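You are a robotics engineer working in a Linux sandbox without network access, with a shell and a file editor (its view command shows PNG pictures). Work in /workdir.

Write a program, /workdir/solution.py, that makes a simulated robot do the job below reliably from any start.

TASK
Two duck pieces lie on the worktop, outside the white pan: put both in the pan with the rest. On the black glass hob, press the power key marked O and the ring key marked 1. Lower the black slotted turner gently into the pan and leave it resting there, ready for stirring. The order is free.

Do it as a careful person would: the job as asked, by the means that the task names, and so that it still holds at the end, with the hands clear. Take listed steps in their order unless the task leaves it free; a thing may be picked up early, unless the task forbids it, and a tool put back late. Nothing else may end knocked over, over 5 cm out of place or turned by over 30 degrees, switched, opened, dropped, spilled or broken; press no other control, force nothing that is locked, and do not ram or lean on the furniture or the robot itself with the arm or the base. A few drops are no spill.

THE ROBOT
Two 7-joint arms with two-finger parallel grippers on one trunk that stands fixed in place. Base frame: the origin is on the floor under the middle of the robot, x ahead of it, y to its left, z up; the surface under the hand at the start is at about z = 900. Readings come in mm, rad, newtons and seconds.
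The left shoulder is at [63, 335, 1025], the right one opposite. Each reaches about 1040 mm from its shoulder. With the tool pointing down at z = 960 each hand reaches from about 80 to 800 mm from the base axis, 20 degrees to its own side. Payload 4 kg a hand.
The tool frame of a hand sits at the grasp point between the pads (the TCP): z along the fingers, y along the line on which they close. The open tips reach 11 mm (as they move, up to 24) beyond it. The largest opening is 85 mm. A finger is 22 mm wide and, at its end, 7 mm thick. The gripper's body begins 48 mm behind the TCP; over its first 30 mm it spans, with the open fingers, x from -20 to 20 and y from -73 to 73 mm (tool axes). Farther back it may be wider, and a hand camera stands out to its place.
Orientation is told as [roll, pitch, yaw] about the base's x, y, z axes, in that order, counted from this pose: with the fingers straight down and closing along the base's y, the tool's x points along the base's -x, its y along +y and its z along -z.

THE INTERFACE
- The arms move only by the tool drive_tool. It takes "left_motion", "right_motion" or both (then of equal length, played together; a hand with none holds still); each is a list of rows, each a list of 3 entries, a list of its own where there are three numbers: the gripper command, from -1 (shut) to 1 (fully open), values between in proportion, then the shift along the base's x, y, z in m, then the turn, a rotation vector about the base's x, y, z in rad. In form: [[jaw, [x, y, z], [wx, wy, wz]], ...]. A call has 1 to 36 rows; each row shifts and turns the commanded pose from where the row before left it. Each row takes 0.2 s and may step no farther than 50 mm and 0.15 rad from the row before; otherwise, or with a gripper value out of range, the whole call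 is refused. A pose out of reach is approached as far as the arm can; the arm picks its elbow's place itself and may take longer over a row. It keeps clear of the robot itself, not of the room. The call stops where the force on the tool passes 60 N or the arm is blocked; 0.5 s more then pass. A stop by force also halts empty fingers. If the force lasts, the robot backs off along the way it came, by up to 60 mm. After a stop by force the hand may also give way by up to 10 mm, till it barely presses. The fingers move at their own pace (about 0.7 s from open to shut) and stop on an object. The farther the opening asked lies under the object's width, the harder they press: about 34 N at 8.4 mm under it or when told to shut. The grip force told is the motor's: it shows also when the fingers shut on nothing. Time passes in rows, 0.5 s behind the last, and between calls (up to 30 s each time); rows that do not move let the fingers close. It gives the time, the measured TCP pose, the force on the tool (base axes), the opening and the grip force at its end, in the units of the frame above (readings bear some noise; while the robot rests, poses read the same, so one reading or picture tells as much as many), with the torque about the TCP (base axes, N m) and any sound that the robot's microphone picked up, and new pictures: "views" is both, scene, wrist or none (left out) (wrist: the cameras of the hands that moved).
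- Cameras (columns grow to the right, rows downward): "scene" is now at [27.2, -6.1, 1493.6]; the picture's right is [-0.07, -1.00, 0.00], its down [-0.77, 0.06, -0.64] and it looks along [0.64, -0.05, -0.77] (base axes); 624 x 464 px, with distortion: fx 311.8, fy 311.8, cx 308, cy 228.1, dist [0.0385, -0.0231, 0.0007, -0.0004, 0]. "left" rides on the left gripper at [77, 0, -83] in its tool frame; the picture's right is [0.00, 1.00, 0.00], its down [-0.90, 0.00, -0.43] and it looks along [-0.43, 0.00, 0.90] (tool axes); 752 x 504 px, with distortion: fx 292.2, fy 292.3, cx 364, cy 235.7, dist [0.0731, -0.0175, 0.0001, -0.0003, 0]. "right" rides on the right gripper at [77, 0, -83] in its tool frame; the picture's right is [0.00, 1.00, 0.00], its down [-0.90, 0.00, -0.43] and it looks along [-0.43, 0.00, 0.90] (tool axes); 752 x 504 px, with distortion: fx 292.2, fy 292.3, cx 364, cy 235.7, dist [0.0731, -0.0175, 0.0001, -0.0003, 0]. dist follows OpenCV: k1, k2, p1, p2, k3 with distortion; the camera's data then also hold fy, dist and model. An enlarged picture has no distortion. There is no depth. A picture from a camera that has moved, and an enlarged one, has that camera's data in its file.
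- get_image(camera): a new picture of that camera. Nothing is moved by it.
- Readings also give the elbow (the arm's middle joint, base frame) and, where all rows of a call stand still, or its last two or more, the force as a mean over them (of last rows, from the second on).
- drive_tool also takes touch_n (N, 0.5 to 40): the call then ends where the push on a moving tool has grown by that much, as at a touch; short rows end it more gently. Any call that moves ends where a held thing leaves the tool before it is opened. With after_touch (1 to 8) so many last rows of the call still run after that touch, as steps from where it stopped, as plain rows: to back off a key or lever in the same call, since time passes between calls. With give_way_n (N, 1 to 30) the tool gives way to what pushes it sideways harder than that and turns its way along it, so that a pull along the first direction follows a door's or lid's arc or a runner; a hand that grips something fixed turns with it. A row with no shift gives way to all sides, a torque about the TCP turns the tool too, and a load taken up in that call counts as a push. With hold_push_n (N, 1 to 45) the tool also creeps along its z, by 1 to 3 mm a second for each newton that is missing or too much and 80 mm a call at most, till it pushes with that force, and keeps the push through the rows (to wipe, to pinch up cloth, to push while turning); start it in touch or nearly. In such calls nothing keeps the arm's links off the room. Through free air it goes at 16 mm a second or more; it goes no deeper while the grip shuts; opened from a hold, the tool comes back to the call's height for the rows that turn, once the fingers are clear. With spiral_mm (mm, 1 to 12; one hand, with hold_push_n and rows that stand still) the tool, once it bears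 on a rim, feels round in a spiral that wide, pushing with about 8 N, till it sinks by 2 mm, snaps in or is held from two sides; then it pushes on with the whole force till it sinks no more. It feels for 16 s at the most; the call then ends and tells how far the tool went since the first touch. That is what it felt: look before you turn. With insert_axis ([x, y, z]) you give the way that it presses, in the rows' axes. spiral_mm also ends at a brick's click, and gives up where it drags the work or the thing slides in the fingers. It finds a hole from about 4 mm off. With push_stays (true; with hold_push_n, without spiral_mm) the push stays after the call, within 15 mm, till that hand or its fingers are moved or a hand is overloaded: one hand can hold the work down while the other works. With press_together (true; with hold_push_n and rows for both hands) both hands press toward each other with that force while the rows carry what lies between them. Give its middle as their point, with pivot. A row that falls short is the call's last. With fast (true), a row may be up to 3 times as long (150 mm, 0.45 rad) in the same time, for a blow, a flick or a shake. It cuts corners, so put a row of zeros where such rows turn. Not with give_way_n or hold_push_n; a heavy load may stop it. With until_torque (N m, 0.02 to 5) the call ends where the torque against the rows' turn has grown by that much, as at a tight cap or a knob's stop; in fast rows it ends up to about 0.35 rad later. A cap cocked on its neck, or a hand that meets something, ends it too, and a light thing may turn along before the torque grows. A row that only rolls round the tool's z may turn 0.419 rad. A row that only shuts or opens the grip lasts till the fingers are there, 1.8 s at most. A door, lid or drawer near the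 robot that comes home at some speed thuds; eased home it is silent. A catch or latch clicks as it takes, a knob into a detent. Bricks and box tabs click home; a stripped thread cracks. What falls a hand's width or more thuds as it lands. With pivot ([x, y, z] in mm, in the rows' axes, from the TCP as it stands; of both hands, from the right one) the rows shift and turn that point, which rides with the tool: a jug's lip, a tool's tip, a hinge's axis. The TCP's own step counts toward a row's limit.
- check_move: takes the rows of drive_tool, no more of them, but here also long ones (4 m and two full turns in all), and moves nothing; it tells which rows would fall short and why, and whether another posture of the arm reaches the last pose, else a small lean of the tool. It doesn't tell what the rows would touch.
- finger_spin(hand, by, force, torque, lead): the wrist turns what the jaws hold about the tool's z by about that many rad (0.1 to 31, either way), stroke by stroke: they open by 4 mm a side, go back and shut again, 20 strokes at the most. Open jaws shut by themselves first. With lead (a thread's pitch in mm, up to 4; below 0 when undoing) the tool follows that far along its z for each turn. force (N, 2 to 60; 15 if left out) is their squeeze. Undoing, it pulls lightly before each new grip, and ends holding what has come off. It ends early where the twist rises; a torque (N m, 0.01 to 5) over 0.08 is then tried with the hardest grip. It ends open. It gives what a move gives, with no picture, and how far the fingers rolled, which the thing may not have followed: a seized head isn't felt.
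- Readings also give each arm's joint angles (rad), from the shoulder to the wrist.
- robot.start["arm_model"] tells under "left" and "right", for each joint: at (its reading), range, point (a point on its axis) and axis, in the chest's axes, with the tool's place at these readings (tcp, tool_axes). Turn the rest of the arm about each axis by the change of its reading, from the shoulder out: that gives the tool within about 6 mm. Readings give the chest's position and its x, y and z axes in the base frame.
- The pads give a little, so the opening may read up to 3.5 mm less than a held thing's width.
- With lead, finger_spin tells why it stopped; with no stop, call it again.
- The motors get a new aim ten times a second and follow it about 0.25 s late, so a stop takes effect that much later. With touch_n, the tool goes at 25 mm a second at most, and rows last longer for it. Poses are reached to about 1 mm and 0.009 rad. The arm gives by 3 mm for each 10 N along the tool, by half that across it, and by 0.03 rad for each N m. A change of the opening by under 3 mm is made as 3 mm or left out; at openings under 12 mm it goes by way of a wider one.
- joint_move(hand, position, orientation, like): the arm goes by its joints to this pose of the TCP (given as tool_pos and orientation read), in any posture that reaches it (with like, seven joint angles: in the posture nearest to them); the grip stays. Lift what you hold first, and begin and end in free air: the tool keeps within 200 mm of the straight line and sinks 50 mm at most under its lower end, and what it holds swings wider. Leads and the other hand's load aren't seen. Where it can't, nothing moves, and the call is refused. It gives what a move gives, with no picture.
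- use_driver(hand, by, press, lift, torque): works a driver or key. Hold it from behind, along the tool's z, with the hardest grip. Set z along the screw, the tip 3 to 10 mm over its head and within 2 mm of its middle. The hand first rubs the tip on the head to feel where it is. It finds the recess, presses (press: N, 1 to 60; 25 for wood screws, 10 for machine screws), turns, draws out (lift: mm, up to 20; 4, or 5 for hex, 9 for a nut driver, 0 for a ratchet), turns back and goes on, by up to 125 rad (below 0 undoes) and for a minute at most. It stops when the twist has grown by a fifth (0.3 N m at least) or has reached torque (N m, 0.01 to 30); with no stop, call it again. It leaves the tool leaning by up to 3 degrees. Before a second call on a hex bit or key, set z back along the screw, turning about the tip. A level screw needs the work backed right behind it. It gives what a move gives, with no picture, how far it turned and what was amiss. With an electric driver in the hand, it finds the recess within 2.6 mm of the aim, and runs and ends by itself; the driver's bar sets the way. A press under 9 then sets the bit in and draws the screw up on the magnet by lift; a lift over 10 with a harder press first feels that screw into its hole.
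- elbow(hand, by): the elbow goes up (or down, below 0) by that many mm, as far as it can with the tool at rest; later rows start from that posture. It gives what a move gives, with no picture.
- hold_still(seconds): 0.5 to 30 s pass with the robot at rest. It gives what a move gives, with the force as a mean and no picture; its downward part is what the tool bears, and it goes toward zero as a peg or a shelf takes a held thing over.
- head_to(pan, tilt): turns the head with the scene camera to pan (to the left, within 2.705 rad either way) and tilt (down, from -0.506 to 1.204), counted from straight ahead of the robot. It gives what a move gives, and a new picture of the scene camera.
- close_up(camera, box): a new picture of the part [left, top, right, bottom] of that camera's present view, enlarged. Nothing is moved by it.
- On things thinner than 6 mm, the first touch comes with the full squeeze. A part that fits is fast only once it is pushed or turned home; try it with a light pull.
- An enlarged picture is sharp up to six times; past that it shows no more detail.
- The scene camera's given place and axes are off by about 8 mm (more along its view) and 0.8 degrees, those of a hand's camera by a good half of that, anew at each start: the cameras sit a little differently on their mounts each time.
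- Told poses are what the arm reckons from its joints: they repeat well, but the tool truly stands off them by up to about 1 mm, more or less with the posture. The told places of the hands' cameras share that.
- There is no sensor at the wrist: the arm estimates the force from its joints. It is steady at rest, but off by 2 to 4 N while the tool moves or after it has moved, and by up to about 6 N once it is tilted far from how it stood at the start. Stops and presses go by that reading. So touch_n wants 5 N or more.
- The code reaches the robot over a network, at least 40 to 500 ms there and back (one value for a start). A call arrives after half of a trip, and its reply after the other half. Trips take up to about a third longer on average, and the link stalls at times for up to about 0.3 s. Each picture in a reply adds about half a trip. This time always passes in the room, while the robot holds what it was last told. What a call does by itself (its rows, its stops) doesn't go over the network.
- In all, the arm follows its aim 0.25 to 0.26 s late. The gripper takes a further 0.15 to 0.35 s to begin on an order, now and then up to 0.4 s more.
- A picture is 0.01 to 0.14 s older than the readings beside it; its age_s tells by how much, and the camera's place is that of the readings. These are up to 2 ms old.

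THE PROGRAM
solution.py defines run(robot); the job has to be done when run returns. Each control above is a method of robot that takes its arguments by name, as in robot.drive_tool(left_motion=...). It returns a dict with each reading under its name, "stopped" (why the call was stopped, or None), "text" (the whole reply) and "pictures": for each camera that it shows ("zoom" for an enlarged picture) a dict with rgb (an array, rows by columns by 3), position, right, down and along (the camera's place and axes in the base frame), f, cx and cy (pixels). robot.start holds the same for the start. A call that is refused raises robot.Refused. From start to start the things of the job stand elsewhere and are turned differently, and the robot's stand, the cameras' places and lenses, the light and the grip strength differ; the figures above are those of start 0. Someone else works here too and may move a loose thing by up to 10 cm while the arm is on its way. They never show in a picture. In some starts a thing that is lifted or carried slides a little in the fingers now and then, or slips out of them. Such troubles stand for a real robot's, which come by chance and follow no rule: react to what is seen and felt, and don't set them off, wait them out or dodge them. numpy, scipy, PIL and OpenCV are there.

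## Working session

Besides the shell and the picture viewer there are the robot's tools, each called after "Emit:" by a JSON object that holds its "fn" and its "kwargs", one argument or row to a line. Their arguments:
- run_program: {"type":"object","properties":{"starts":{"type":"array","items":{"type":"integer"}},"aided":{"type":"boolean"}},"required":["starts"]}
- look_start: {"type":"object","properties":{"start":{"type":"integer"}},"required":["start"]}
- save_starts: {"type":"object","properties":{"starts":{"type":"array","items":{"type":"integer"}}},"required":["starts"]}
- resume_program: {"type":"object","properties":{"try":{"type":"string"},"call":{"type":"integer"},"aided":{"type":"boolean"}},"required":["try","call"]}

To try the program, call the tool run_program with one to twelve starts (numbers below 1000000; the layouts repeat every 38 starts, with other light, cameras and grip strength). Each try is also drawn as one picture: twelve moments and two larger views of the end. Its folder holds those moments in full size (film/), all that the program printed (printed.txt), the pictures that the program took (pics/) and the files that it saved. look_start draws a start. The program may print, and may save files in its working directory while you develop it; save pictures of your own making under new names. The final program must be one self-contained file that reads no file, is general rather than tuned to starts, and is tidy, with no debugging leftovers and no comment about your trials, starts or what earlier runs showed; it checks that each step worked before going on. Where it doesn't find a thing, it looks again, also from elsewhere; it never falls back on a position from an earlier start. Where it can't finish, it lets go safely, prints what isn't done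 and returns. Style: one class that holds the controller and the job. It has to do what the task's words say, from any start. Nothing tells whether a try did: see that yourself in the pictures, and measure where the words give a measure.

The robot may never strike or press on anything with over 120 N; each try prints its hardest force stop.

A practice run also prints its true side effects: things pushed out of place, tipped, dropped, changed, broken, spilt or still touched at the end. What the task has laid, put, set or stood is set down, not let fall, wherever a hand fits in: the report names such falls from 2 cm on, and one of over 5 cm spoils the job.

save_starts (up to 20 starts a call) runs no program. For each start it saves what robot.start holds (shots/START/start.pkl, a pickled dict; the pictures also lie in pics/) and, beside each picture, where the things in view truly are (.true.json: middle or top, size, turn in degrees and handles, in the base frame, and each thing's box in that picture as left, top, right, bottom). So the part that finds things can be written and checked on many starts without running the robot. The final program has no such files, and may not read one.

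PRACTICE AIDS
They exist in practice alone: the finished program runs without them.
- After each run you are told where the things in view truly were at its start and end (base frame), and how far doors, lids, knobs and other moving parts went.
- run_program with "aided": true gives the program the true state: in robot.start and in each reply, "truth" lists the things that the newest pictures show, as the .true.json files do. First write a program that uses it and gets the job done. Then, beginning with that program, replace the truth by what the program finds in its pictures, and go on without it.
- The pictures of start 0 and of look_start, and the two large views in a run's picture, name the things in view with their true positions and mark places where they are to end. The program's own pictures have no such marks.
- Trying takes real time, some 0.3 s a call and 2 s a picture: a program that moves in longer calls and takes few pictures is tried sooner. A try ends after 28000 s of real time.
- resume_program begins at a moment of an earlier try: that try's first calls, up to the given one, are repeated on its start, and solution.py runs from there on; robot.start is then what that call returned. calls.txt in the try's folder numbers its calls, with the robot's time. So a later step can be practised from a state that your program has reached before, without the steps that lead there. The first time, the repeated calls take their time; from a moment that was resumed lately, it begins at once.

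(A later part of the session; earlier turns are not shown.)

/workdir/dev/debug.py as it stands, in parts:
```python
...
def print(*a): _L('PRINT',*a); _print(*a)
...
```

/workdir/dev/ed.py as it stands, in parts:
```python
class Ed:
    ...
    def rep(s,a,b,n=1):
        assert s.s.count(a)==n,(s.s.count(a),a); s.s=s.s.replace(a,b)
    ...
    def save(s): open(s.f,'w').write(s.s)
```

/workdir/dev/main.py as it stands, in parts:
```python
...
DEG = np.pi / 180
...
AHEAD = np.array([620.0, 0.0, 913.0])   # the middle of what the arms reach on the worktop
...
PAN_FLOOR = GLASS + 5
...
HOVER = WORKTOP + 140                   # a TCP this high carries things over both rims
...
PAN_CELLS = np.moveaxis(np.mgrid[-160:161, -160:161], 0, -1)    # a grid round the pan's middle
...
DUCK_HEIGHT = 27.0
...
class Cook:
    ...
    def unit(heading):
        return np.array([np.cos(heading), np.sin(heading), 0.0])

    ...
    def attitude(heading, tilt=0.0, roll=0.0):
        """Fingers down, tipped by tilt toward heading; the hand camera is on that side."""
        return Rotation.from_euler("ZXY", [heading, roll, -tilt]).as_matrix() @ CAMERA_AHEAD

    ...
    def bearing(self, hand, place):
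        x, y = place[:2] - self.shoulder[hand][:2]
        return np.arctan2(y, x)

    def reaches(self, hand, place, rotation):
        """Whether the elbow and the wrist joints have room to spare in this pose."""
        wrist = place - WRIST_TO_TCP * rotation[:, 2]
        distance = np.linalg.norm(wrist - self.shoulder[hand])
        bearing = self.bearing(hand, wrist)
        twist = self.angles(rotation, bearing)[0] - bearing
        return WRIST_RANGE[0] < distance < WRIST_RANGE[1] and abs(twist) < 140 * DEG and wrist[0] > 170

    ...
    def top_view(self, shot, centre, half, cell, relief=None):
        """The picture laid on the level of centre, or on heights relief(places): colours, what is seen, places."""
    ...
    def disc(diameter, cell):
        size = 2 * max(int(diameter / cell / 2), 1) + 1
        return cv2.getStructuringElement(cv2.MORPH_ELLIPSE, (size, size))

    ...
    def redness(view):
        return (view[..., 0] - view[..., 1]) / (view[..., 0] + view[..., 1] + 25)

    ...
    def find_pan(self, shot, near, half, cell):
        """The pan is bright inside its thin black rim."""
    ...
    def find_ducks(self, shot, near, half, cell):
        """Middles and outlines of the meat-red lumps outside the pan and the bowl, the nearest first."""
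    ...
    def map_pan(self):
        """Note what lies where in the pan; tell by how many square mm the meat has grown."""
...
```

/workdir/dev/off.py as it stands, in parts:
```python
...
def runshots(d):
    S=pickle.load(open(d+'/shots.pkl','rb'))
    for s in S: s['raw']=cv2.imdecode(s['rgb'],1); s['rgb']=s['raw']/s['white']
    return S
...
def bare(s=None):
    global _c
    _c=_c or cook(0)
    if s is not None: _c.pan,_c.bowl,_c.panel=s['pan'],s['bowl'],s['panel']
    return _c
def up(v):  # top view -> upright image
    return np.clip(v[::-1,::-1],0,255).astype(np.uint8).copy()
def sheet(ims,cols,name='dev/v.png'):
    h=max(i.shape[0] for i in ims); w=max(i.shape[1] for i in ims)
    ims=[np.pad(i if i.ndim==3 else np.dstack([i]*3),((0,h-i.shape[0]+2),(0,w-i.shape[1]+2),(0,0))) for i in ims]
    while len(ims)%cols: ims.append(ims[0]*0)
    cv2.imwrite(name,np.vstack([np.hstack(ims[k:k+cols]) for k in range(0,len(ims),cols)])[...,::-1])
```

View /workdir/dev/v.png

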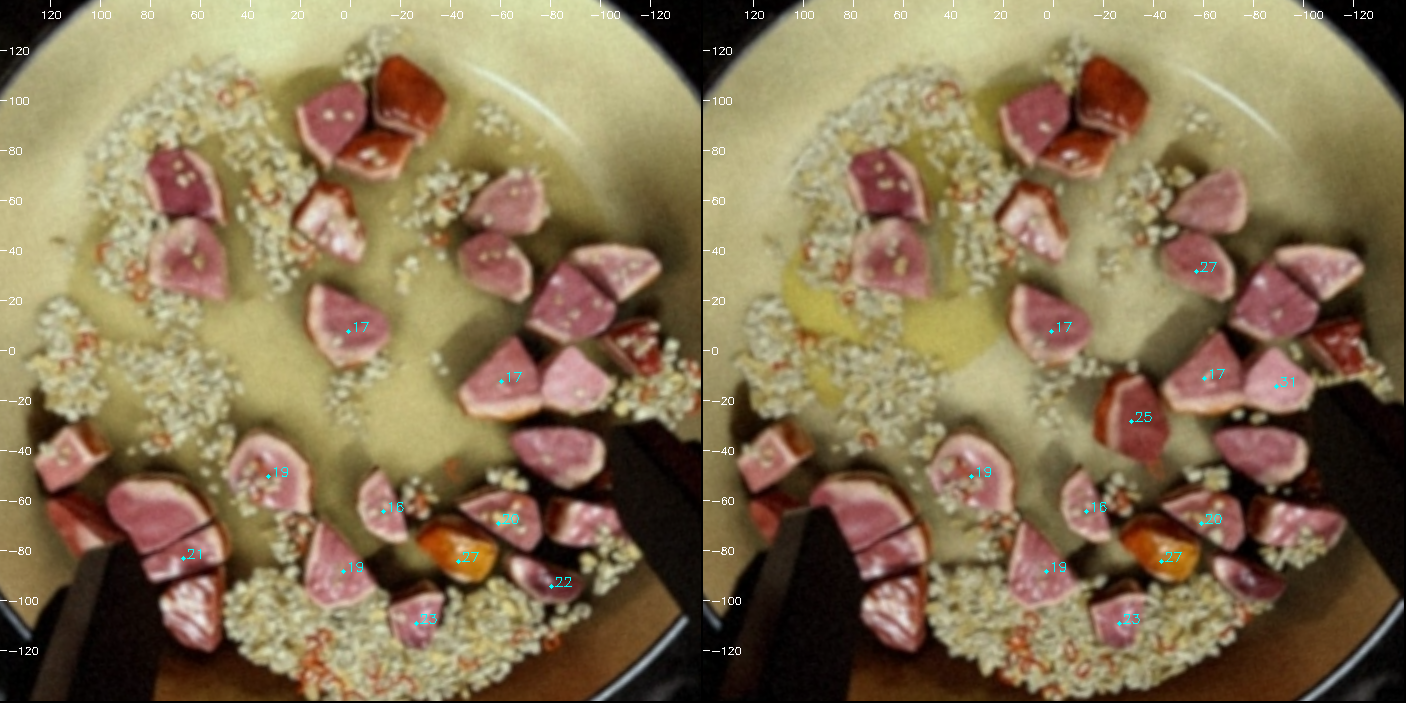

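```bash
cd /workdir && cat > dev/t31.py <<'E'
from off import *
import sys, main
def plan(self, hand, width, W):
    taken = self.meat | (np.linalg.norm(PAN_CELLS, axis=2) > 112)
    near=np.exp(-ndimage.distance_transform_edt(~taken) / W['decay'])
    crowd = (W['meat']*taken + self.loose + W['near'] * near).astype(np.float32)
    x, y = np.mgrid[-50:51, -50:51]
    plans = []
    for twist in range(-W['tw'], W['tw']+1, 15):
        heading = self.bearing(hand, self.pan) + twist * DEG
        along, across = x * np.cos(heading) + y * np.sin(heading), y * np.cos(heading) - x * np.sin(heading)
        piece = (along / 22) ** 2 + (across / (width / 2 + 4)) ** 2 < 1
        fingers = (np.abs(along + W['off']) < 15) & (np.abs(across) < width / 2 + W['side'])
        overlap = cv2.filter2D(crowd, -1, np.maximum(W['piece'] * piece, fingers).astype(np.float32))
        hollows = (overlap == ndimage.minimum_filter(overlap, 15)) & ~taken
        for cell, tilt in product(zip(*np.nonzero(hollows)), range(15, 51, 5)):
            rotation = self.attitude(heading, tilt * DEG)
            place = np.r_[self.pan[:2] + PAN_CELLS[cell], PAN_FLOOR + 18] - 11 * rotation[:, 2]
            if self.reaches(hand, np.r_[place[:2], HOVER - 30], rotation):
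                plans.append((overlap[cell] + 3 * tilt + 0.3 * abs(twist), (place, rotation,heading,tilt,PAN_CELLS[cell])))
    return min(plans, key=lambda plan: plan[0])
OLD=dict(meat=1,near=.2,decay=6,tw=60,off=4,side=13,piece=2.)
NEW=dict(meat=4,near=1.,decay=3,tw=90,off=2,side=11,piece=1.)
ims=[]
for d in sys.argv[1:]:
    S=runshots('runs/'+d)
    maps=[s for s in S if s['caller'].startswith('look_over_pan') and not s['gripper'][3]]
    for s in maps[:2]:
        c=bare(s); c.main='right'; c.meat=None
        c.pan=c.find_pan(s,s['pan'],(290,290),1.5)[1]
        c.look_over_pan=lambda h,s=s: s
        c.map_pan()
        v,seen,pl=c.top_view(s,np.r_[c.pan[:2],PAN_FLOOR+17],(110,110),0.5)
        im=up(v*1.0)
        P=lambda p:(int(220-p[1]/.5),int(220-p[0]/.5))
        for W,width,col in ((OLD,30,(255,0,0)),(NEW,30,(0,0,255)),(NEW,20,(0,200,0))):
            cost,(place,R,hd,tilt,cell)=plan(c,'right',width,W)
            a,l=c.unit(hd)[:2],c.unit(hd+np.pi/2)[:2]
            for sg in (-1,1):
                t=tilt*DEG; f0=12.5*np.sin(t)+11*np.cos(t); b0=12.5*np.sin(t)-17*np.tan(t)-11/np.cos(t)
                pts=[cell+a*u+l*sg*w for u,w in ((b0,width/2),(f0,width/2),(f0,width/2+8),(b0,width/2+8))]
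                cv2.polylines(im,[np.array([P(p) for p in pts])],True,col,1)
            print(d,width,'old' if W is OLD else 'new',cell,'hd %.0f'%(hd/DEG),tilt,'cost %.0f'%cost)
        ims.append(im)
sheet(ims,4)
E
python3 dev/t31.py 026_start80 026_start83 025_start77 026_start86 025_start64 026_start89
```

```text
026_start80 30 old [-31 -34] hd -1 15 cost 1044
026_start80 30 new [-29 -30] hd -16 15 cost 627
026_start80 20 new [-26 -27] hd 14 15 cost 490
026_start80 30 old [ 13 -38] hd 14 20 cost 1254
026_start80 30 new [ 18 -34] hd -46 40 cost 1017
026_start80 20 new [ 15 -36] hd -1 20 cost 633
026_start83 30 old [  6 -37] hd 40 20 cost 1055
026_start83 30 new [-31 -24] hd 10 15 cost 680
026_start83 20 new [-29 -28] hd 10 15 cost 497
026_start83 30 old [-29 -32] hd -5 15 cost 1076
026_start83 30 new [-30 -24] hd 10 15 cost 653
026_start83 20 new [-28 -27] hd 10 15 cost 489
025_start77 30 old [-27 -27] hd -2 20 cost 1024
025_start77 30 new [-25 -18] hd 13 20 cost 673
025_start77 20 new [-24 -23] hd 13 20 cost 495
025_start77 30 old [ 14 -35] hd -2 30 cost 1627
025_start77 30 new [ 41 -17] hd -17 40 cost 1302
025_start77 20 new [ 26 -29] hd -32 40 cost 955
026_start86 30 old [-28 -28] hd 1 25 cost 1212
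026_start86 30 new [-26 -18] hd 16 25 cost 792
026_start86 20 new [-25 -23] hd 16 25 cost 597
026_start86 30 old [-27 -28] hd 1 25 cost 1028
026_start86 30 new [-25 -19] hd 16 25 cost 689
026_start86 20 new [-24 -24] hd 16 25 cost 498
025_start64 30 old [-28 -27] hd 2 15 cost 1127
025_start64 30 new [-26 -17] hd 17 15 cost 723
025_start64 20 new [-25 -22] hd 17 15 cost 544
025_start64 30 old [-29 -11] hd -13 20 cost 1571
025_start64 30 new [-27  -4] hd 2 15 cost 975
025_start64 20 new [-28  -6] hd 32 15 cost 738
026_start89 30 old [-26 -29] hd -1 15 cost 1175
026_start89 30 new [-28 -21] hd 14 15 cost 745
026_start89 20 new [-25 -25] hd 14 15 cost 547
026_start89 30 old [-48  -6] hd -1 15 cost 1748
026_start89 30 new [ 35 -23] hd -46 45 cost 1202
026_start89 20 new [-30   6] hd -46 25 cost 869
```

View /workdir/dev/v.png

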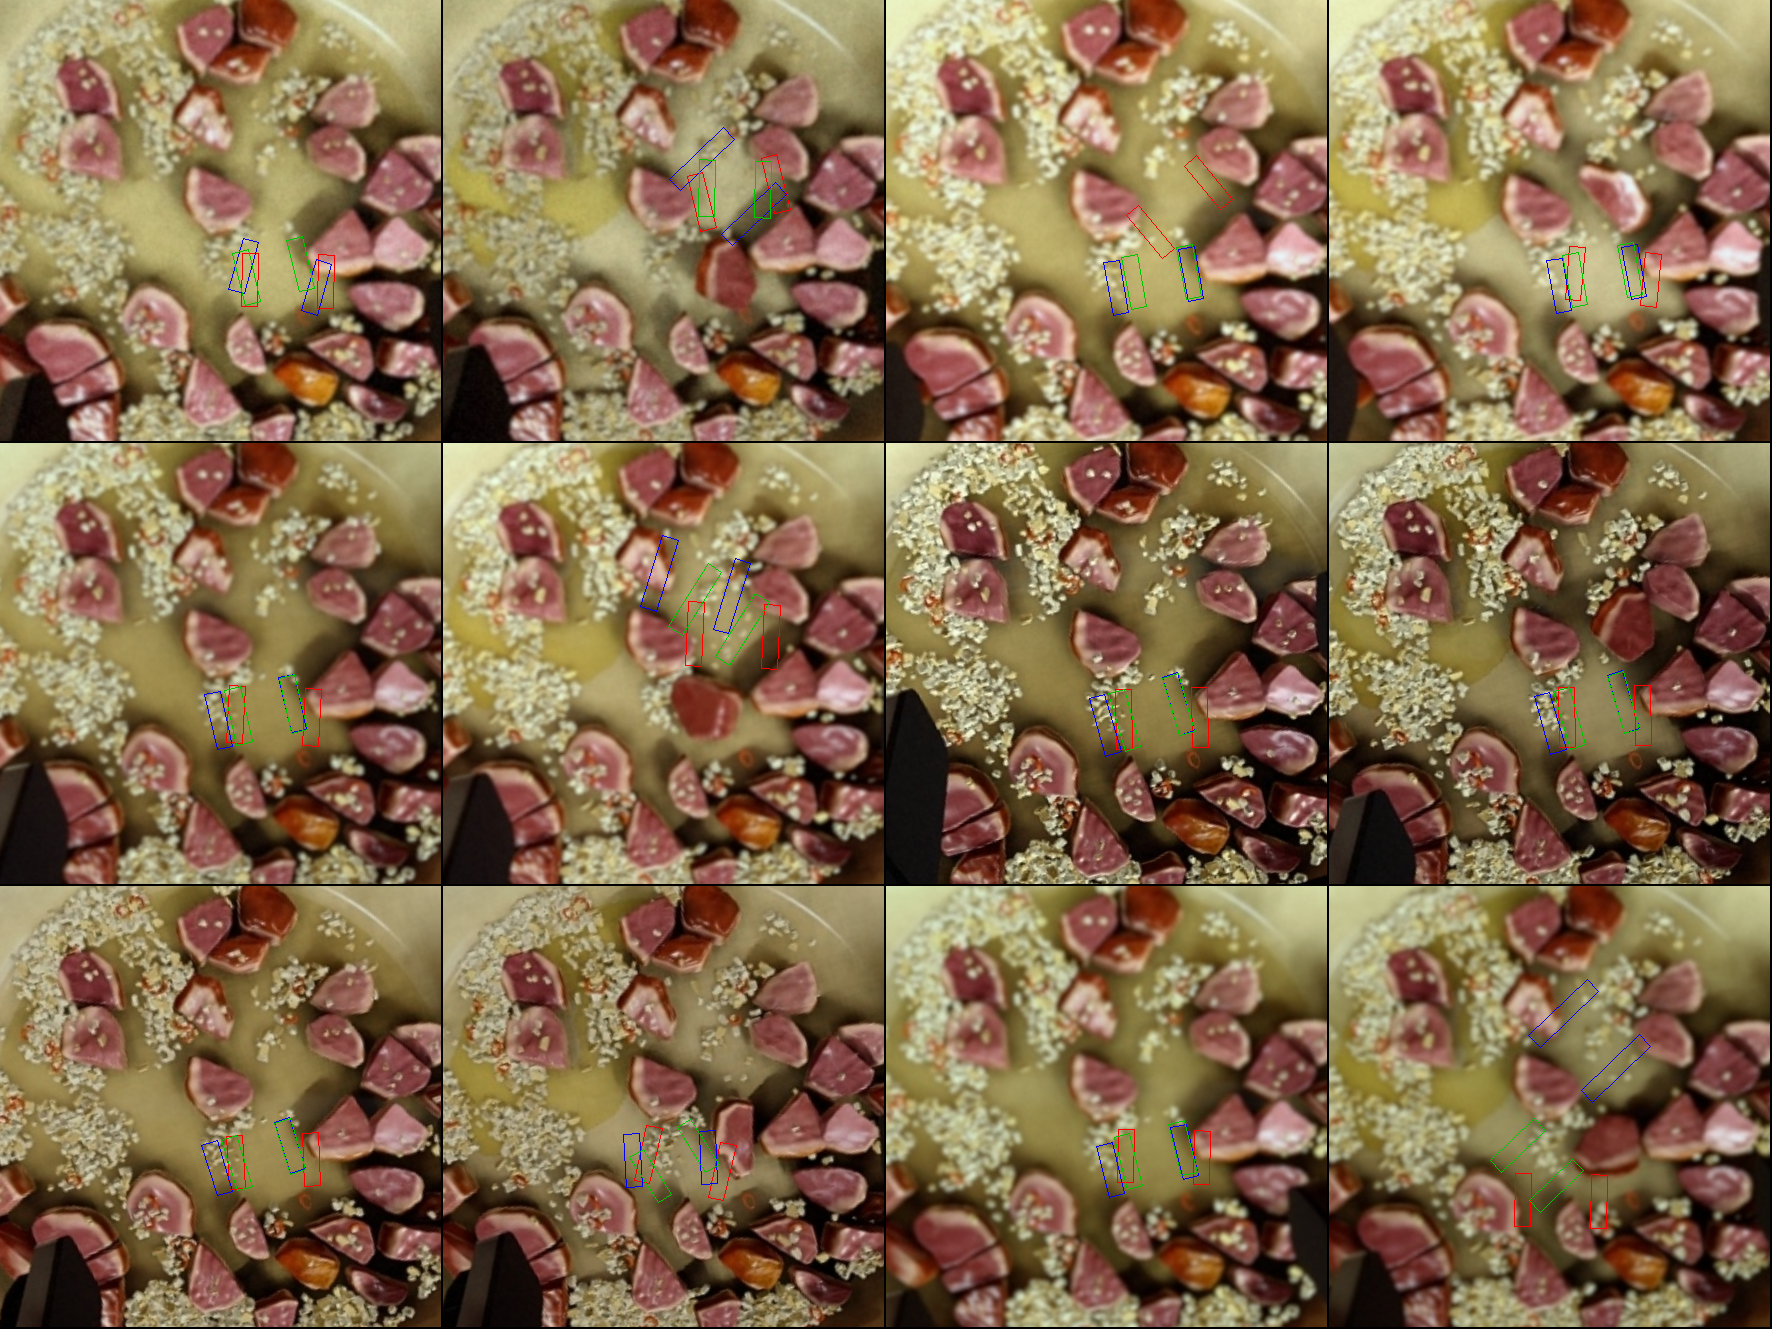

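```bash
cd /workdir && cat > dev/t32.py <<'E'
from off import *
import sys, main
ims=[]
for d in sys.argv[1:]:
    S=runshots('runs/'+d)
    maps=[s for s in S if s['caller'].startswith('look_over_pan') and not s['gripper'][3]]
    for s in maps[1:2]:
        c=bare(s); c.main='right'; c.meat=None
        c.pan=c.find_pan(s,s['pan'],(290,290),1.5)[1]
        c.look_over_pan=lambda h,s=s: s
        c.map_pan()
        view,seen,pl=c.top_view(s,np.r_[c.pan[:2],PAN_FLOOR+17],(160,160),1)
        smooth = cv2.GaussianBlur(view, (0, 0), 1)
        red=c.redness(smooth)
        # pinkness: red over green against green over blue
        pink=(smooth[...,0]-smooth[...,1]-0.25*(smooth[...,1]-smooth[...,2]))/(smooth[...,0]+smooth[...,1]+25)
        m=(red>0.13)|((pink>0.02)&ndimage.binary_dilation(red>0.13,c.disc(9,1)))
        m=cv2.morphologyEx(m.astype(np.uint8),cv2.MORPH_CLOSE,c.disc(3,1)); m=ndimage.binary_fill_holes(m)&(cv2.morphologyEx(m,cv2.MORPH_CLOSE,c.disc(11,1))>0)
        m=cv2.morphologyEx(m.astype(np.uint8),cv2.MORPH_OPEN,c.disc(9,1))
        im=cv2.resize(up(view[50:-50,50:-50]),None,fx=2.7,fy=2.7,interpolation=cv2.INTER_CUBIC)
        for mask,col in ((c.meat,(0,0,255)),(m,(0,255,0))):
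            M=cv2.resize(up(255.*mask[50:-50,50:-50]),None,fx=2.7,fy=2.7)>127
            cv2.drawContours(im,cv2.findContours(M.astype(np.uint8),cv2.RETR_LIST,cv2.CHAIN_APPROX_NONE)[0],-1,col,1)
        ims.append(im)
sheet(ims,3)
E
python3 dev/t32.py 026_start80 026_start83 025_start77 026_start86 025_start64 026_start89
```

```text
(no output)
```

View /workdir/dev/v.png

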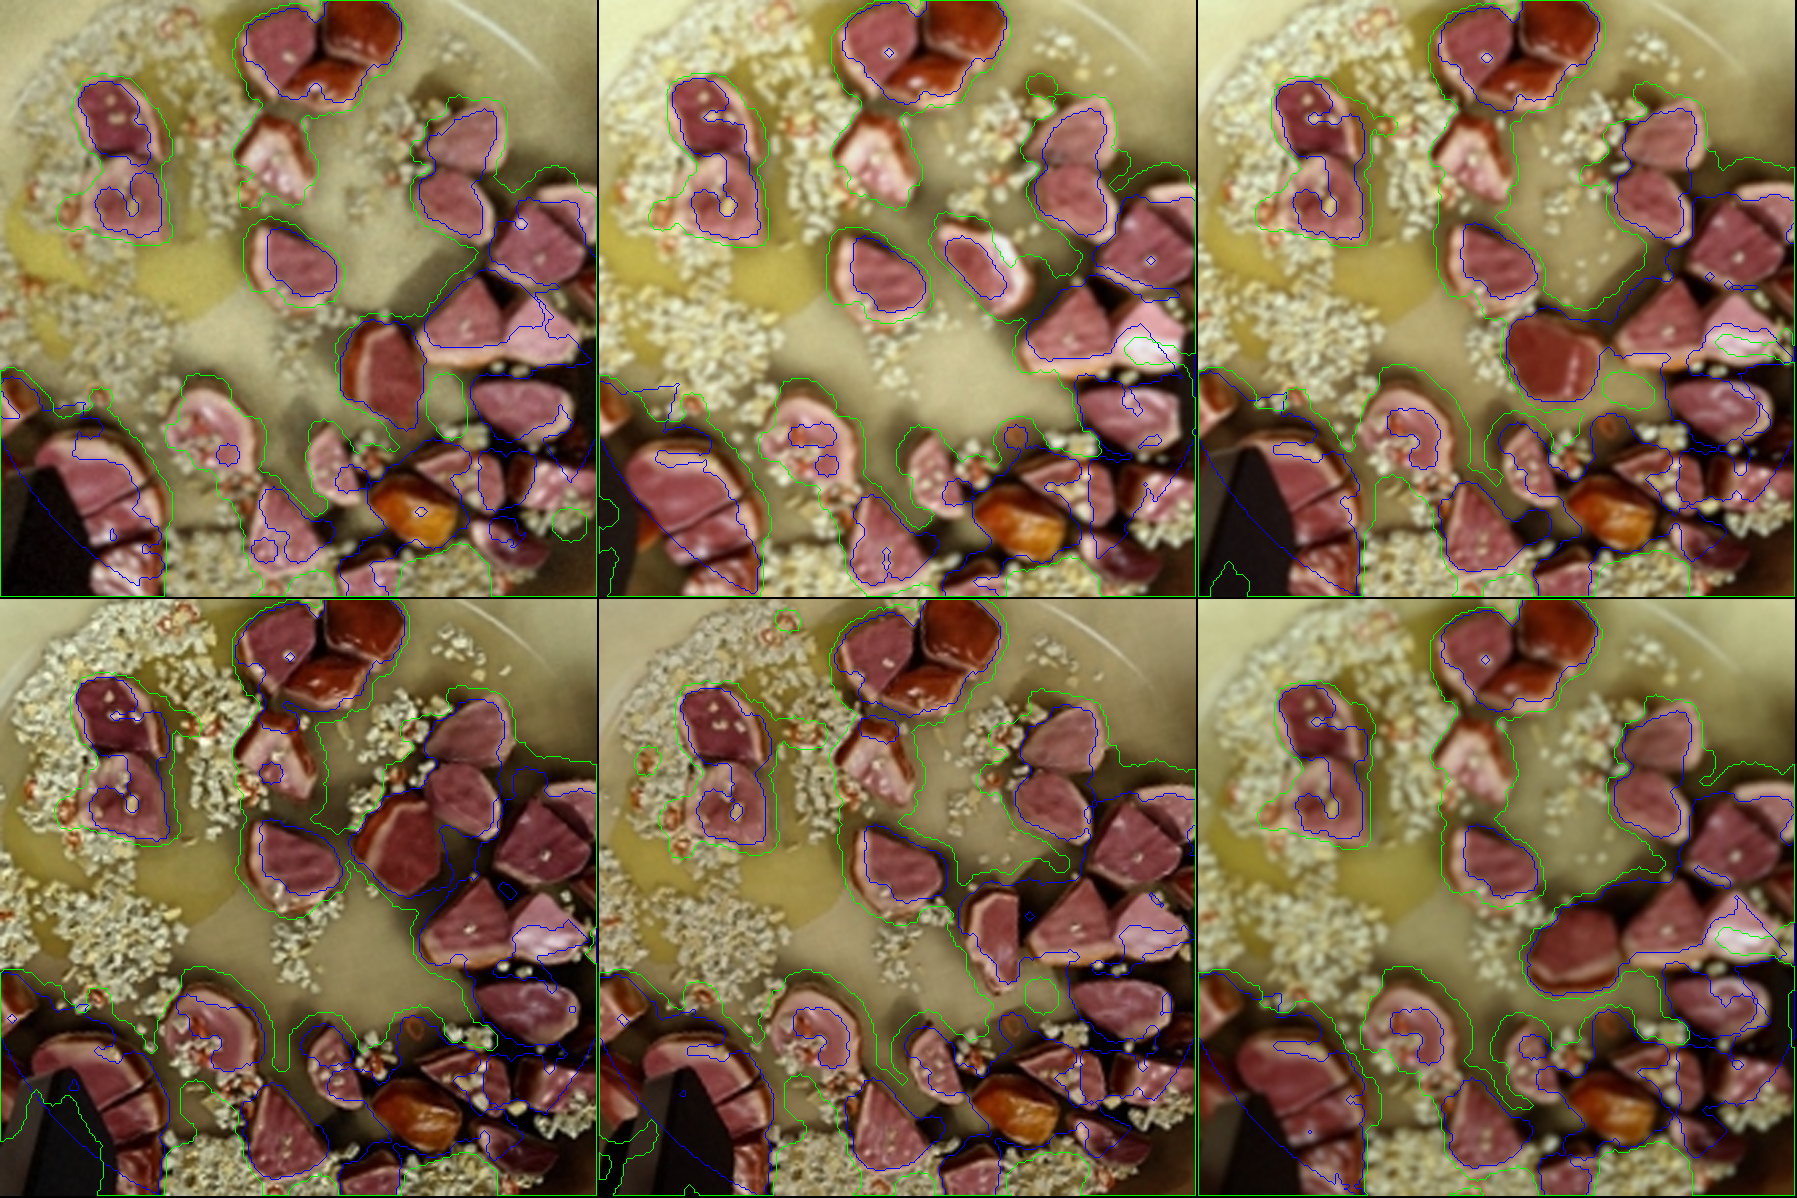

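```bash
cd /workdir && cat > dev/t32.py <<'E'
from off import *
import sys, main
ims=[]
for d in sys.argv[1:]:
    S=runshots('runs/'+d)
    maps=[s for s in S if s['caller'].startswith('look_over_pan') and not s['gripper'][3]]
    for s in maps[1:2]:
        c=bare(s); c.main='right'; c.meat=None
        c.pan=c.find_pan(s,s['pan'],(290,290),1.5)[1]
        c.look_over_pan=lambda h,s=s: s
        c.map_pan()
        view,seen,pl=c.top_view(s,np.r_[c.pan[:2],PAN_FLOOR+17],(160,160),1)
        smooth = cv2.GaussianBlur(view, (0, 0), 1)
        red,yellow=c.redness(smooth),c.redness(smooth[...,1:])
        m=(red-0.5*yellow>0.03)|(red>0.15)
        m=cv2.morphologyEx(m.astype(np.uint8),cv2.MORPH_CLOSE,c.disc(5,1))
        m=cv2.morphologyEx(m.astype(np.uint8),cv2.MORPH_OPEN,c.disc(9,1))
        im=cv2.resize(up(view[50:-50,50:-50]),None,fx=2.,fy=2.,interpolation=cv2.INTER_CUBIC)
        for mask,col in ((m,(0,255,0)),):
            M=cv2.resize(up(255.*mask[50:-50,50:-50]),None,fx=2.,fy=2.)>127
            cv2.drawContours(im,cv2.findContours(M.astype(np.uint8),cv2.RETR_LIST,cv2.CHAIN_APPROX_NONE)[0],-1,col,1)
        ims.append(im)
sheet(ims,4)
E
python3 dev/t32.py 026_start80 026_start83 025_start77 026_start86 025_start64 026_start89 026_start92 025_start105 018_start38 018_start41 018_start44 018_start47
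```

```text
(no output)
```

View /workdir/dev/v.png

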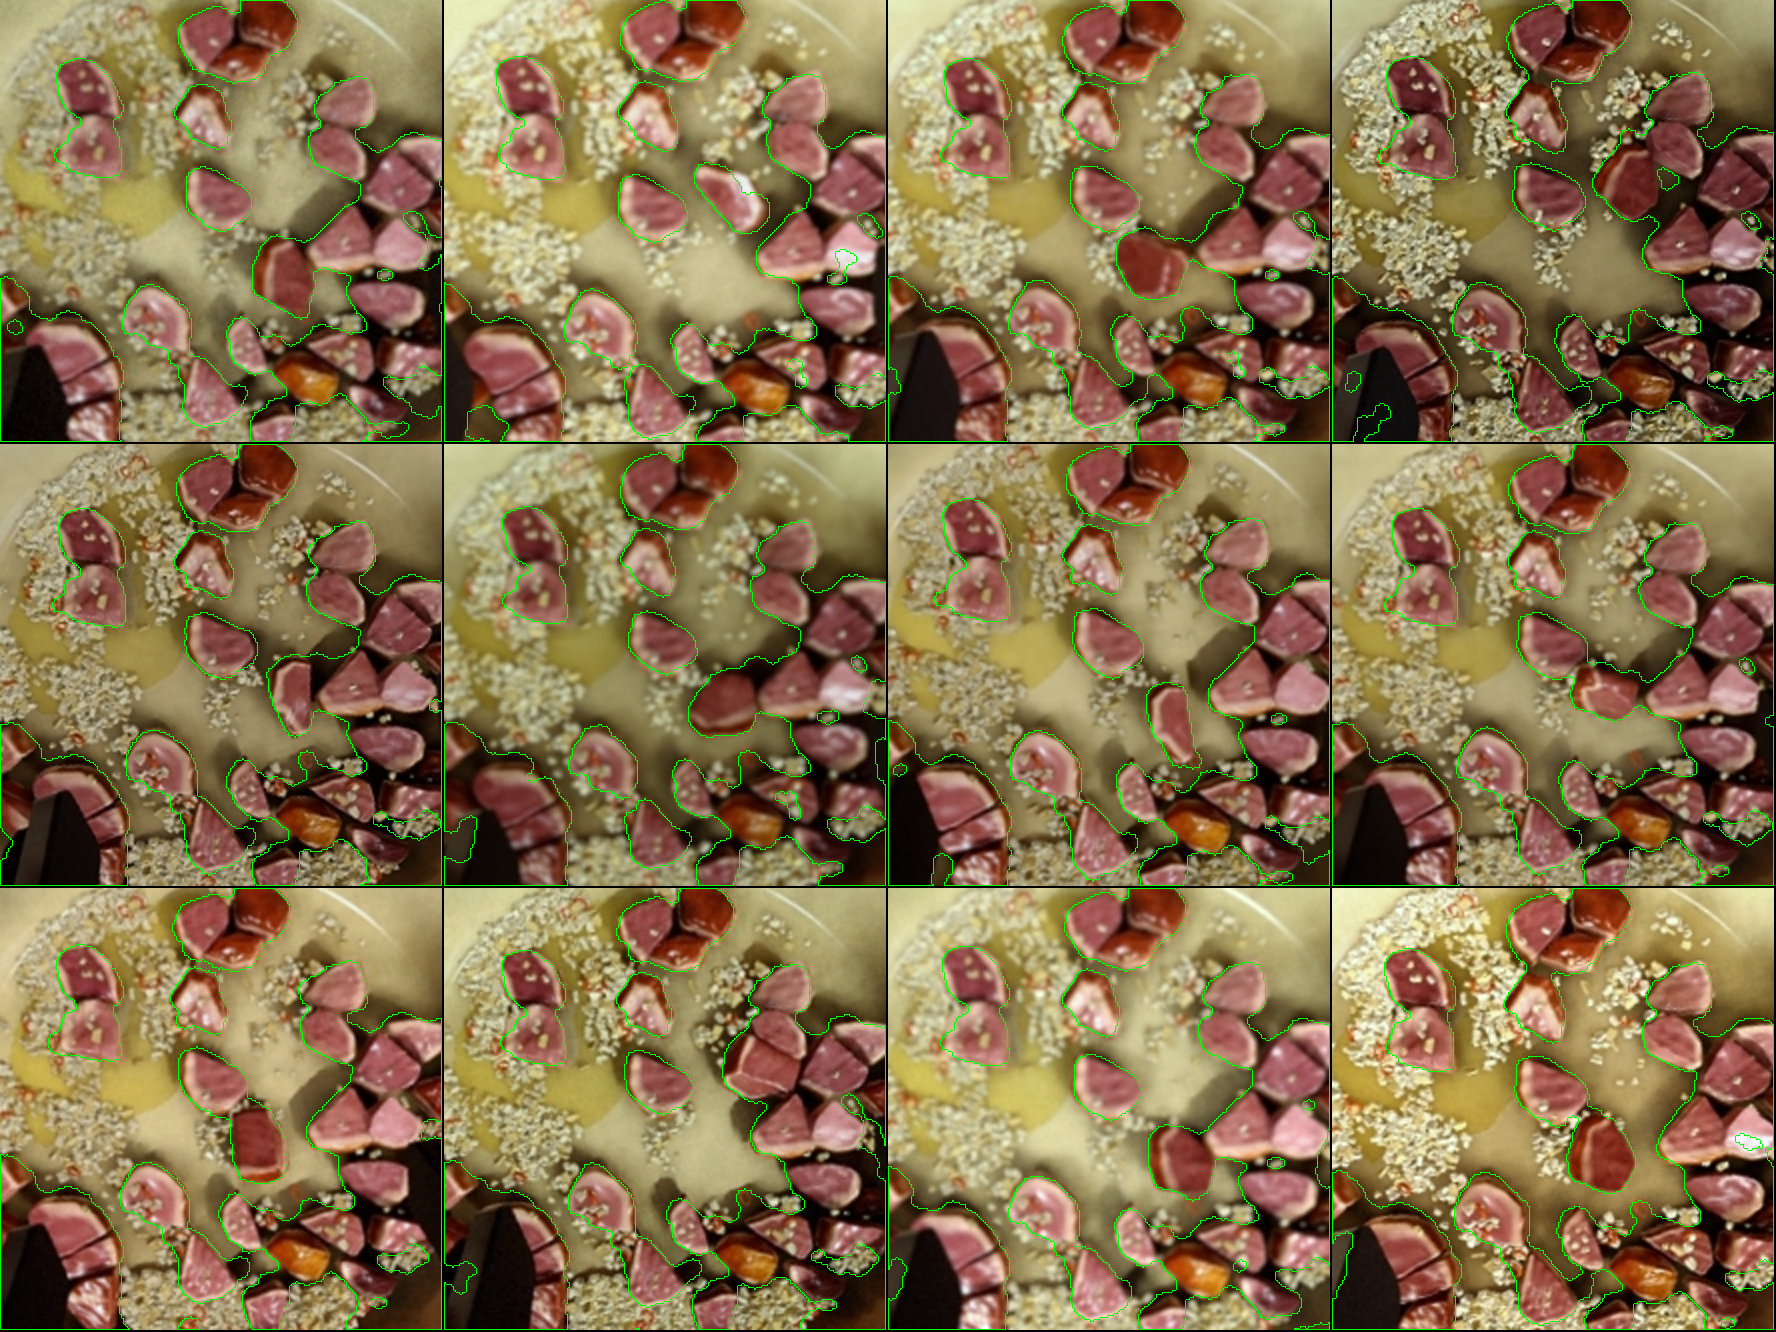

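```bash
cd /workdir && python3 - <<'E'
import glob,re,numpy as np
for f in sorted(glob.glob('runs/0[012]*/log.txt')):
    L=open(f).read().split('\n')
    rt=[int(m[1]) for l in L for m in [re.search(r' rt(\d+) ',l)] if m]
    pan=[re.search(r'\[(-?\d+),(-?\d+)',l) for l in L if 'find_pan' in l]
    if not pan or not pan[-1]: continue
    pan=np.array([int(pan[-1][1]),int(pan[-1][2])])
    sp=[tuple(np.array([int(m[1]),int(m[2])])-pan) for l in L if 'plan_duck_spot' in l for m in [re.search(r'\[(-?\d+),(-?\d+)',l)] if m]
    print(f[5:-8],rt[-1] if rt else None,[tuple(map(int,s)) for s in sp])
E
```

```text
005_start2 None [(51, 22), (42, -6)]
007_start0 None [(-37, 20), (-36, -20)]
007_start10 None [(-39, -8), (-21, 48)]
007_start2 None [(-30, -10), (-14, 47)]
009_start1 None [(-35, 24), (-31, -21)]
009_start10 None [(-38, -7), (-19, 49)]
009_start36 None [(-35, -14), (-18, 42)]
011_start3 85 []
011_start30 86 []
012_start10 718 [(230, -17), (268, -29)]
012_start29 768 [(229, -24), (275, -27)]
012_start3 872 [(273, -29), (228, -26)]
012_start30 831 [(231, -22), (275, -25)]
012_start34 771 [(232, -20), (277, -27)]
012_start7 882 [(236, -17), (275, -27)]
016_start3 1036 [(274, -29), (228, -26)]
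016_start42 804 [(241, -17)]
016_start45 1089 [(236, -16), (276, -25)]
016_start50 920 [(275, -28), (237, -15)]
016_start57 1009 [(240, -17), (236, 10)]
016_start66 1002 [(272, -28), (232, -24)]
016_start67 1064 [(236, -18), (276, -27)]
016_start68 1524 [(234, -15), (229, -20)]
016_start72 1099 [(238, -17), (279, -31)]
016_start74 1062 [(237, -15), (273, -27)]
017_start39 1092 [(236, -16), (282, -24)]
017_start40 1034 [(228, -28), (272, -29)]
017_start42 1200 [(231, -24), (274, -24)]
017_start43 1153 [(239, -15), (236, 17)]
017_start46 1166 [(230, -25), (274, -27)]
017_start49 1128 [(237, -16), (274, -27)]
017_start51 985 [(235, -19), (215, 6)]
017_start54 1065 [(231, -27), (279, -24)]
017_start59 1054 [(234, -24), (226, 6)]
017_start63 1052 [(236, -21), (234, 10)]
018_start38 1351 [(234, -13), (273, -26)]
018_start41 1152 [(240, -19), (240, -15)]
018_start44 1157 [(232, -22), (276, -27)]
018_start47 1341 [(238, -12), (272, -34)]
018_start48 1381 [(232, -18), (274, -24)]
018_start52 1335 [(231, -23), (274, -29)]
018_start53 1302 [(234, -14), (280, -23)]
018_start55 1085 [(231, -24), (279, -24)]
018_start56 1315 [(231, -25), (229, 10)]
018_start58 1297 [(237, -14), (277, -23)]
018_start60 1149 [(232, -17), (271, -31)]
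018_start61 1308 [(235, -19), (280, -24)]
025_start105 685 [(239, -16), (227, -28)]
025_start64 836 [(237, -18), (236, 2)]
025_start77 771 [(236, -14), (276, -25)]
025_start80 930 [(270, -27), (240, -14)]
025_start83 861 [(271, -27), (233, -17)]
025_start86 921 [(233, -19), (235, -20)]
025_start89 715 [(237, -20)]
025_start92 887 [(236, -18), (285, -20)]
026_start80 655 [(232, -23), (277, -27)]
026_start83 722 [(270, -27), (233, -18)]
026_start86 757 [(233, -17), (235, -20)]
026_start89 592 [(236, -18), (281, -23)]
026_start92 485 [(232, -18), (274, -28)]
```

```bash
cd /workdir && cat dev/ed.py && python3 - <<'E'
import sys; sys.path.insert(0,'dev')
from ed import Ed
e=Ed()
e.rep('''        meat = (self.redness(smooth) > 0.13).astype(np.uint8)
        meat = cv2.morphologyEx(meat, cv2.MORPH_CLOSE, self.disc(3, 1))
''','''        red, yellow = self.redness(smooth), self.redness(smooth[..., 1:])
        meat = ((red > 0.15) | (red - 0.5 * yellow > 0.03)).astype(np.uint8)
        meat = cv2.morphologyEx(meat, cv2.MORPH_CLOSE, self.disc(5, 1))
''')
e.rep('''        between = floor & ~ndimage.binary_dilation(self.meat, self.disc(11, 1))''','''        between = floor & ~ndimage.binary_dilation(self.meat, self.disc(9, 1))''')
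e.rep('''        yellow = self.redness(smooth[..., 1:])
        oil = between & (self.redness(smooth) < 0.08) & (''','''        oil = between & (red < 0.08) & (''')
e.save()
E
sed -i 's/^NEW=.*/NEW=dict(meat=3,near=.6,decay=3,tw=60,off=2,side=11,piece=1.3)/; s/((OLD,30,(255,0,0)),(NEW,30/((NEW,30/' dev/t31.py
python3 dev/t31.py 026_start80 026_start83 025_start77 026_start86 025_start64 026_start89 | paste - - 
```

```text
class Ed:
    def __init__(s,f='dev/main.py'): s.f=f; s.s=open(f).read()
    def rep(s,a,b,n=1):
        assert s.s.count(a)==n,(s.s.count(a),a); s.s=s.s.replace(a,b)
    def between(s,a,b,new):
        i=s.s.index(a); j=s.s.index(b,i); s.s=s.s[:i]+new+s.s[j:]
    def save(s): open(s.f,'w').write(s.s)
026_start80 30 new [-31 -26] hd -16 15 cost 510	026_start80 20 new [-27 -23] hd 14 15 cost 382
026_start80 30 new [ 18 -34] hd -46 40 cost 1075	026_start80 20 new [ 14 -36] hd -1 20 cost 640
026_start83 30 new [-32 -21] hd 10 15 cost 580	026_start83 20 new [-31 -26] hd 10 15 cost 419
026_start83 30 new [-30 -21] hd 10 15 cost 500	026_start83 20 new [-29 -25] hd 10 15 cost 365
025_start77 30 new [-27 -18] hd 13 20 cost 648	025_start77 20 new [-26 -23] hd 13 20 cost 482
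025_start77 30 new [ 27 -27] hd -32 45 cost 1355	025_start77 20 new [ 17 -35] hd 13 30 cost 932
026_start86 30 new [-27 -19] hd 16 25 cost 823	026_start86 20 new [-26 -24] hd 16 25 cost 616
026_start86 30 new [-26 -20] hd 16 25 cost 721	026_start86 20 new [-24 -25] hd 16 25 cost 516
025_start64 30 new [-27 -18] hd 17 15 cost 730	025_start64 20 new [-26 -23] hd 2 15 cost 543
025_start64 30 new [-28  -3] hd -13 20 cost 1124	025_start64 20 new [-27  -2] hd 32 20 cost 729
026_start89 30 new [-27 -17] hd 14 15 cost 649	026_start89 20 new [-26 -22] hd 14 15 cost 471
026_start89 30 new [ 52 -25] hd 59 40 cost 1416	026_start89 20 new [ 34 -24] hd -16 25 cost 967
```

View /workdir/dev/v.png

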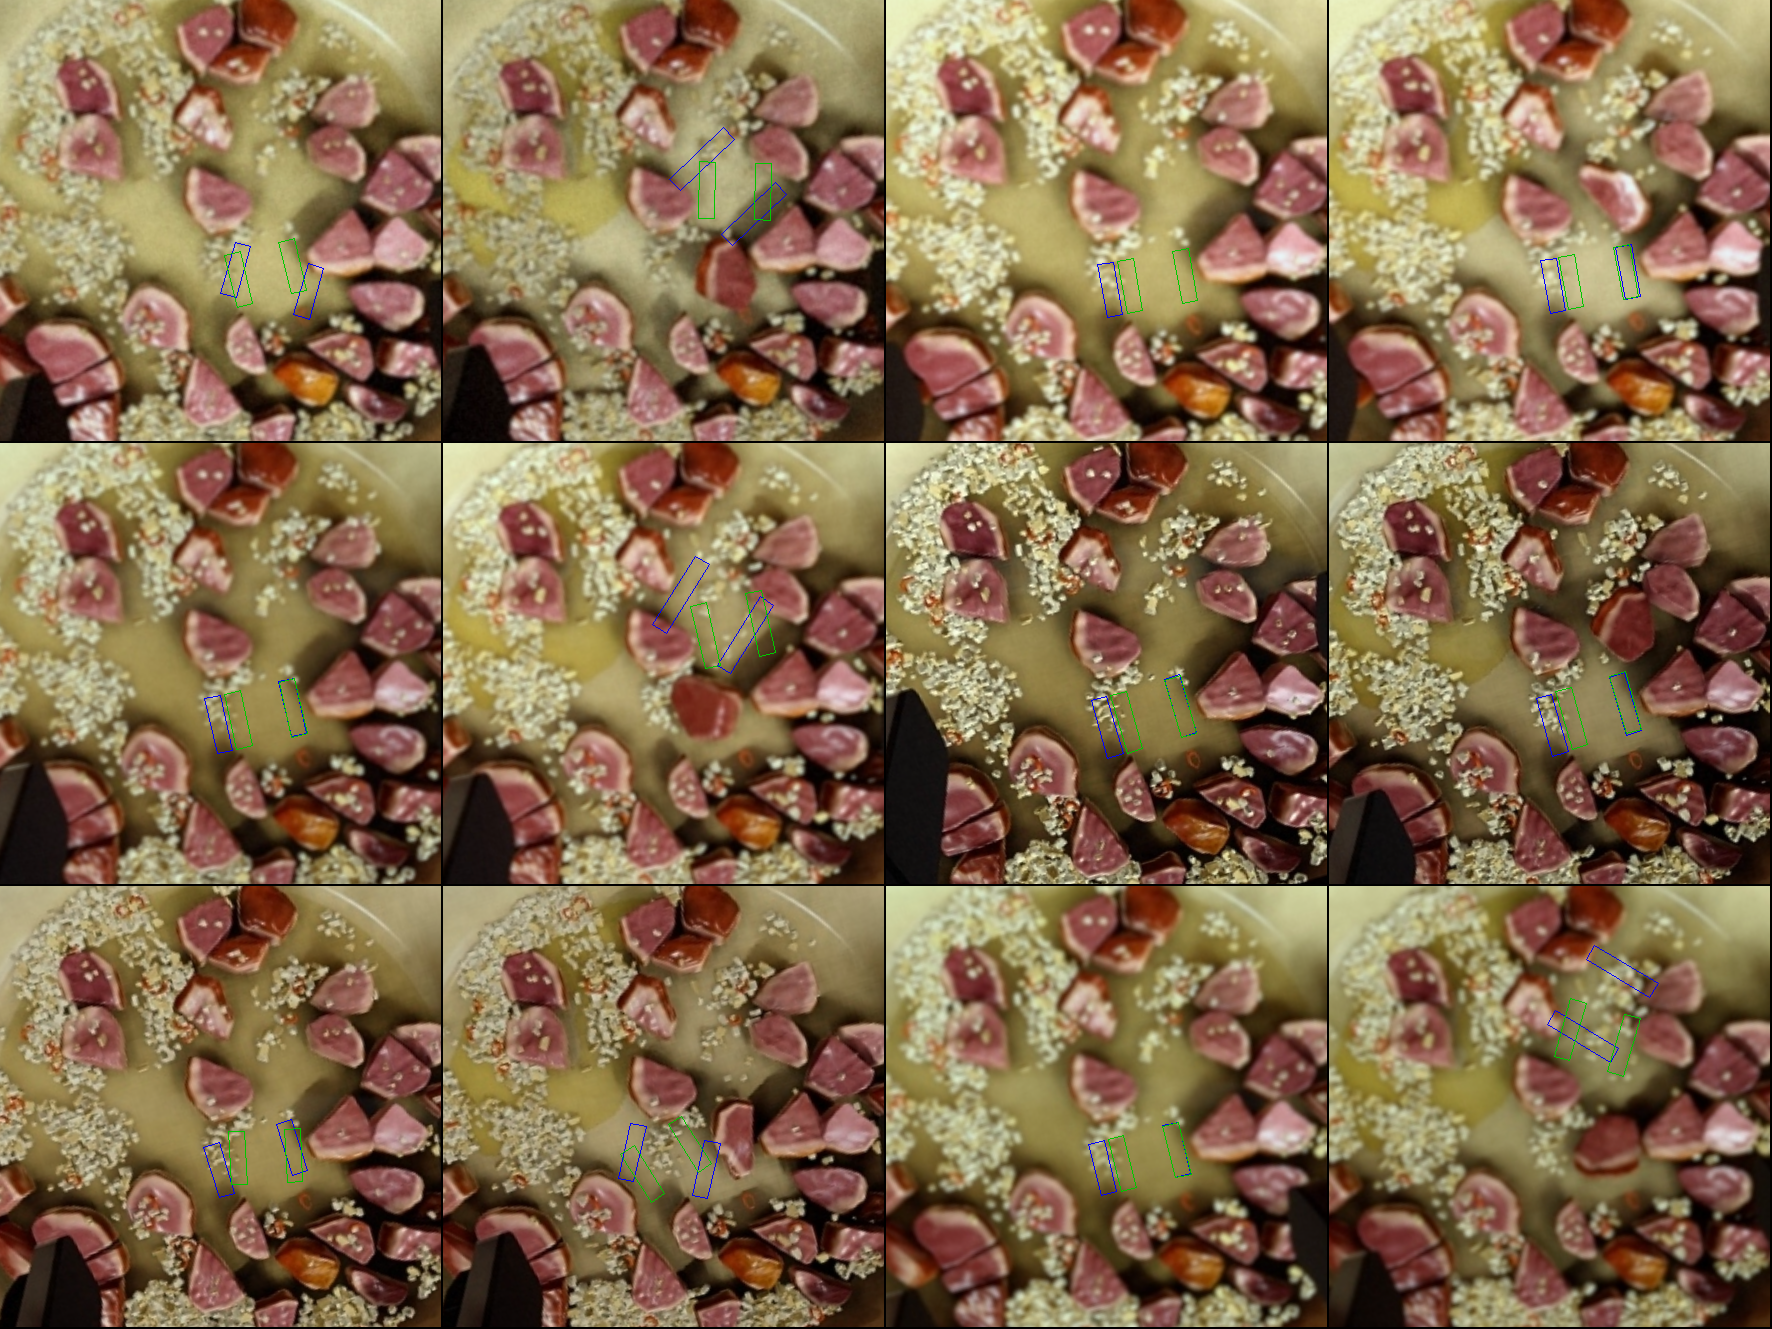

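```bash
cd /workdir && cat > dev/t33.py <<'E'
from off import *
ok=[0,0,0]
for f in sorted(glob.glob('runs/01[6-8]*/shots.pkl')+glob.glob('runs/02[56]*/shots.pkl')):
    d=f[:-10]; n=int(d.split('start')[1])
    S=runshots(d)
    s=[s for s in S if s['camera']=='scene' and s['pan'] is not None][0]
    c=bare(s)
    D=c.find_ducks(s,AHEAD-(70,0,0),(380,520),2)
    if not s['truth']: continue
    T=[t for t in s['truth'] if t['name']=='duck piece' and t['foot_top_z'][0]<903]
    if len(D)<2 or len(T)<2: print(d,len(D),len(T)); continue
    res={}
    for ce,o in D:
        t=min(T,key=lambda t:np.linalg.norm(np.array(t['centre'][:2])-ce[:2]))
        ray=ce-s['position']; smear=0.6*DUCK_HEIGHT*ray[:2]/ray[2]
        w=min(np.ptp(o@c.unit(a)[:2])-abs(smear@c.unit(a)[:2]) for a in np.arange(0,np.pi,.1))
        res[t['size'][0]]=(cv2.contourArea(o),min(cv2.minAreaRect(o)[1]),w)
    if len(res)==2:
        for k in range(3): ok[k]+=res[31][k]>res[36][k]
        print(d[5:],np.round(res[31]),np.round(res[36]))
print(ok)
E
python3 dev/t33.py | tail -50
```

```text
016_start3 [1038.   31.   29.] [740.  23.  17.]
016_start42 [726.  28.  19.] [750.  24.  19.]
016_start45 [1176.   38.   29.] [806.  25.  19.]
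016_start50 [908.  30.  23.] [754.  21.  18.]
016_start57 [774.  31.  22.] [894.  26.  19.]
016_start66 [1094.   32.   29.] [924.  30.  21.]
016_start67 [894.  34.  25.] [734.  21.  16.]
016_start68 [1154.   36.   29.] [928.  28.  19.]
016_start72 [782.  30.  19.] [808.  23.  20.]
016_start74 [1184.   34.   29.] [1078.   32.   22.]
017_start39 [1258.   32.   30.] [968.  27.  20.]
017_start40 [792.  28.  22.] [874.  28.  18.]
017_start42 [726.  28.  19.] [750.  24.  19.]
017_start43 [1500.   33.   31.] [960.  25.  20.]
017_start46 [942.  32.  22.] [736.  22.  20.]
017_start49 [1210.   36.   29.] [856.  20.  18.]
017_start51 [1036.   30.   28.] [792.  25.  19.]
017_start54 [1012.   30.   27.] [802.  21.  19.]
017_start59 [994.  34.  24.] [940.  32.  22.]
017_start63 [1120.   32.   31.] [1076.   31.   20.]
018_start38 [740.  28.  22.] [980.  34.  22.]
018_start41 [1112.   33.   30.] [858.  25.  20.]
018_start44 [966.  34.  27.] [854.  27.  20.]
018_start47 [932.  32.  25.] [834.  26.  19.]
018_start48 [880.  32.  19.] [986.  23.  22.]
018_start52 [1034.   31.   22.] [1074.   29.   21.]
018_start53 [1226.   33.   30.] [768.  22.  18.]
018_start55 [1062.   30.   28.] [1056.   33.   21.]
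018_start56 [778.  28.  22.] [784.  24.  18.]
018_start58 [1142.   36.   29.] [922.  28.  20.]
018_start60 [786.  28.  23.] [1002.   29.   22.]
018_start61 [982.  31.  29.] [956.  29.  18.]
025_start105 [892.  34.  24.] [718.  22.  16.]
025_start64 [736.  30.  23.] [928.  29.  19.]
025_start77 [1248.   32.   30.] [1028.   29.   23.]
025_start80 [782.  30.  21.] [764.  23.  17.]
025_start83 [1114.   36.   28.] [764.  25.  19.]
025_start86 [820.  33.  17.] [990.  24.  21.]
025_start89 [1002.   30.   28.] [720.  25.  19.]
025_start92 [806.  28.  24.] [660.  19.  17.]
026_start80 [784.  30.  21.] [782.  24.  19.]
026_start83 [1110.   36.   28.] [766.  25.  19.]
026_start86 [794.  30.  16.] [998.  24.  20.]
026_start89 [1002.   30.   28.] [730.  24.  19.]
026_start92 [812.  28.  23.] [660.  19.  17.]
[32, 42, np.int64(39)]
```

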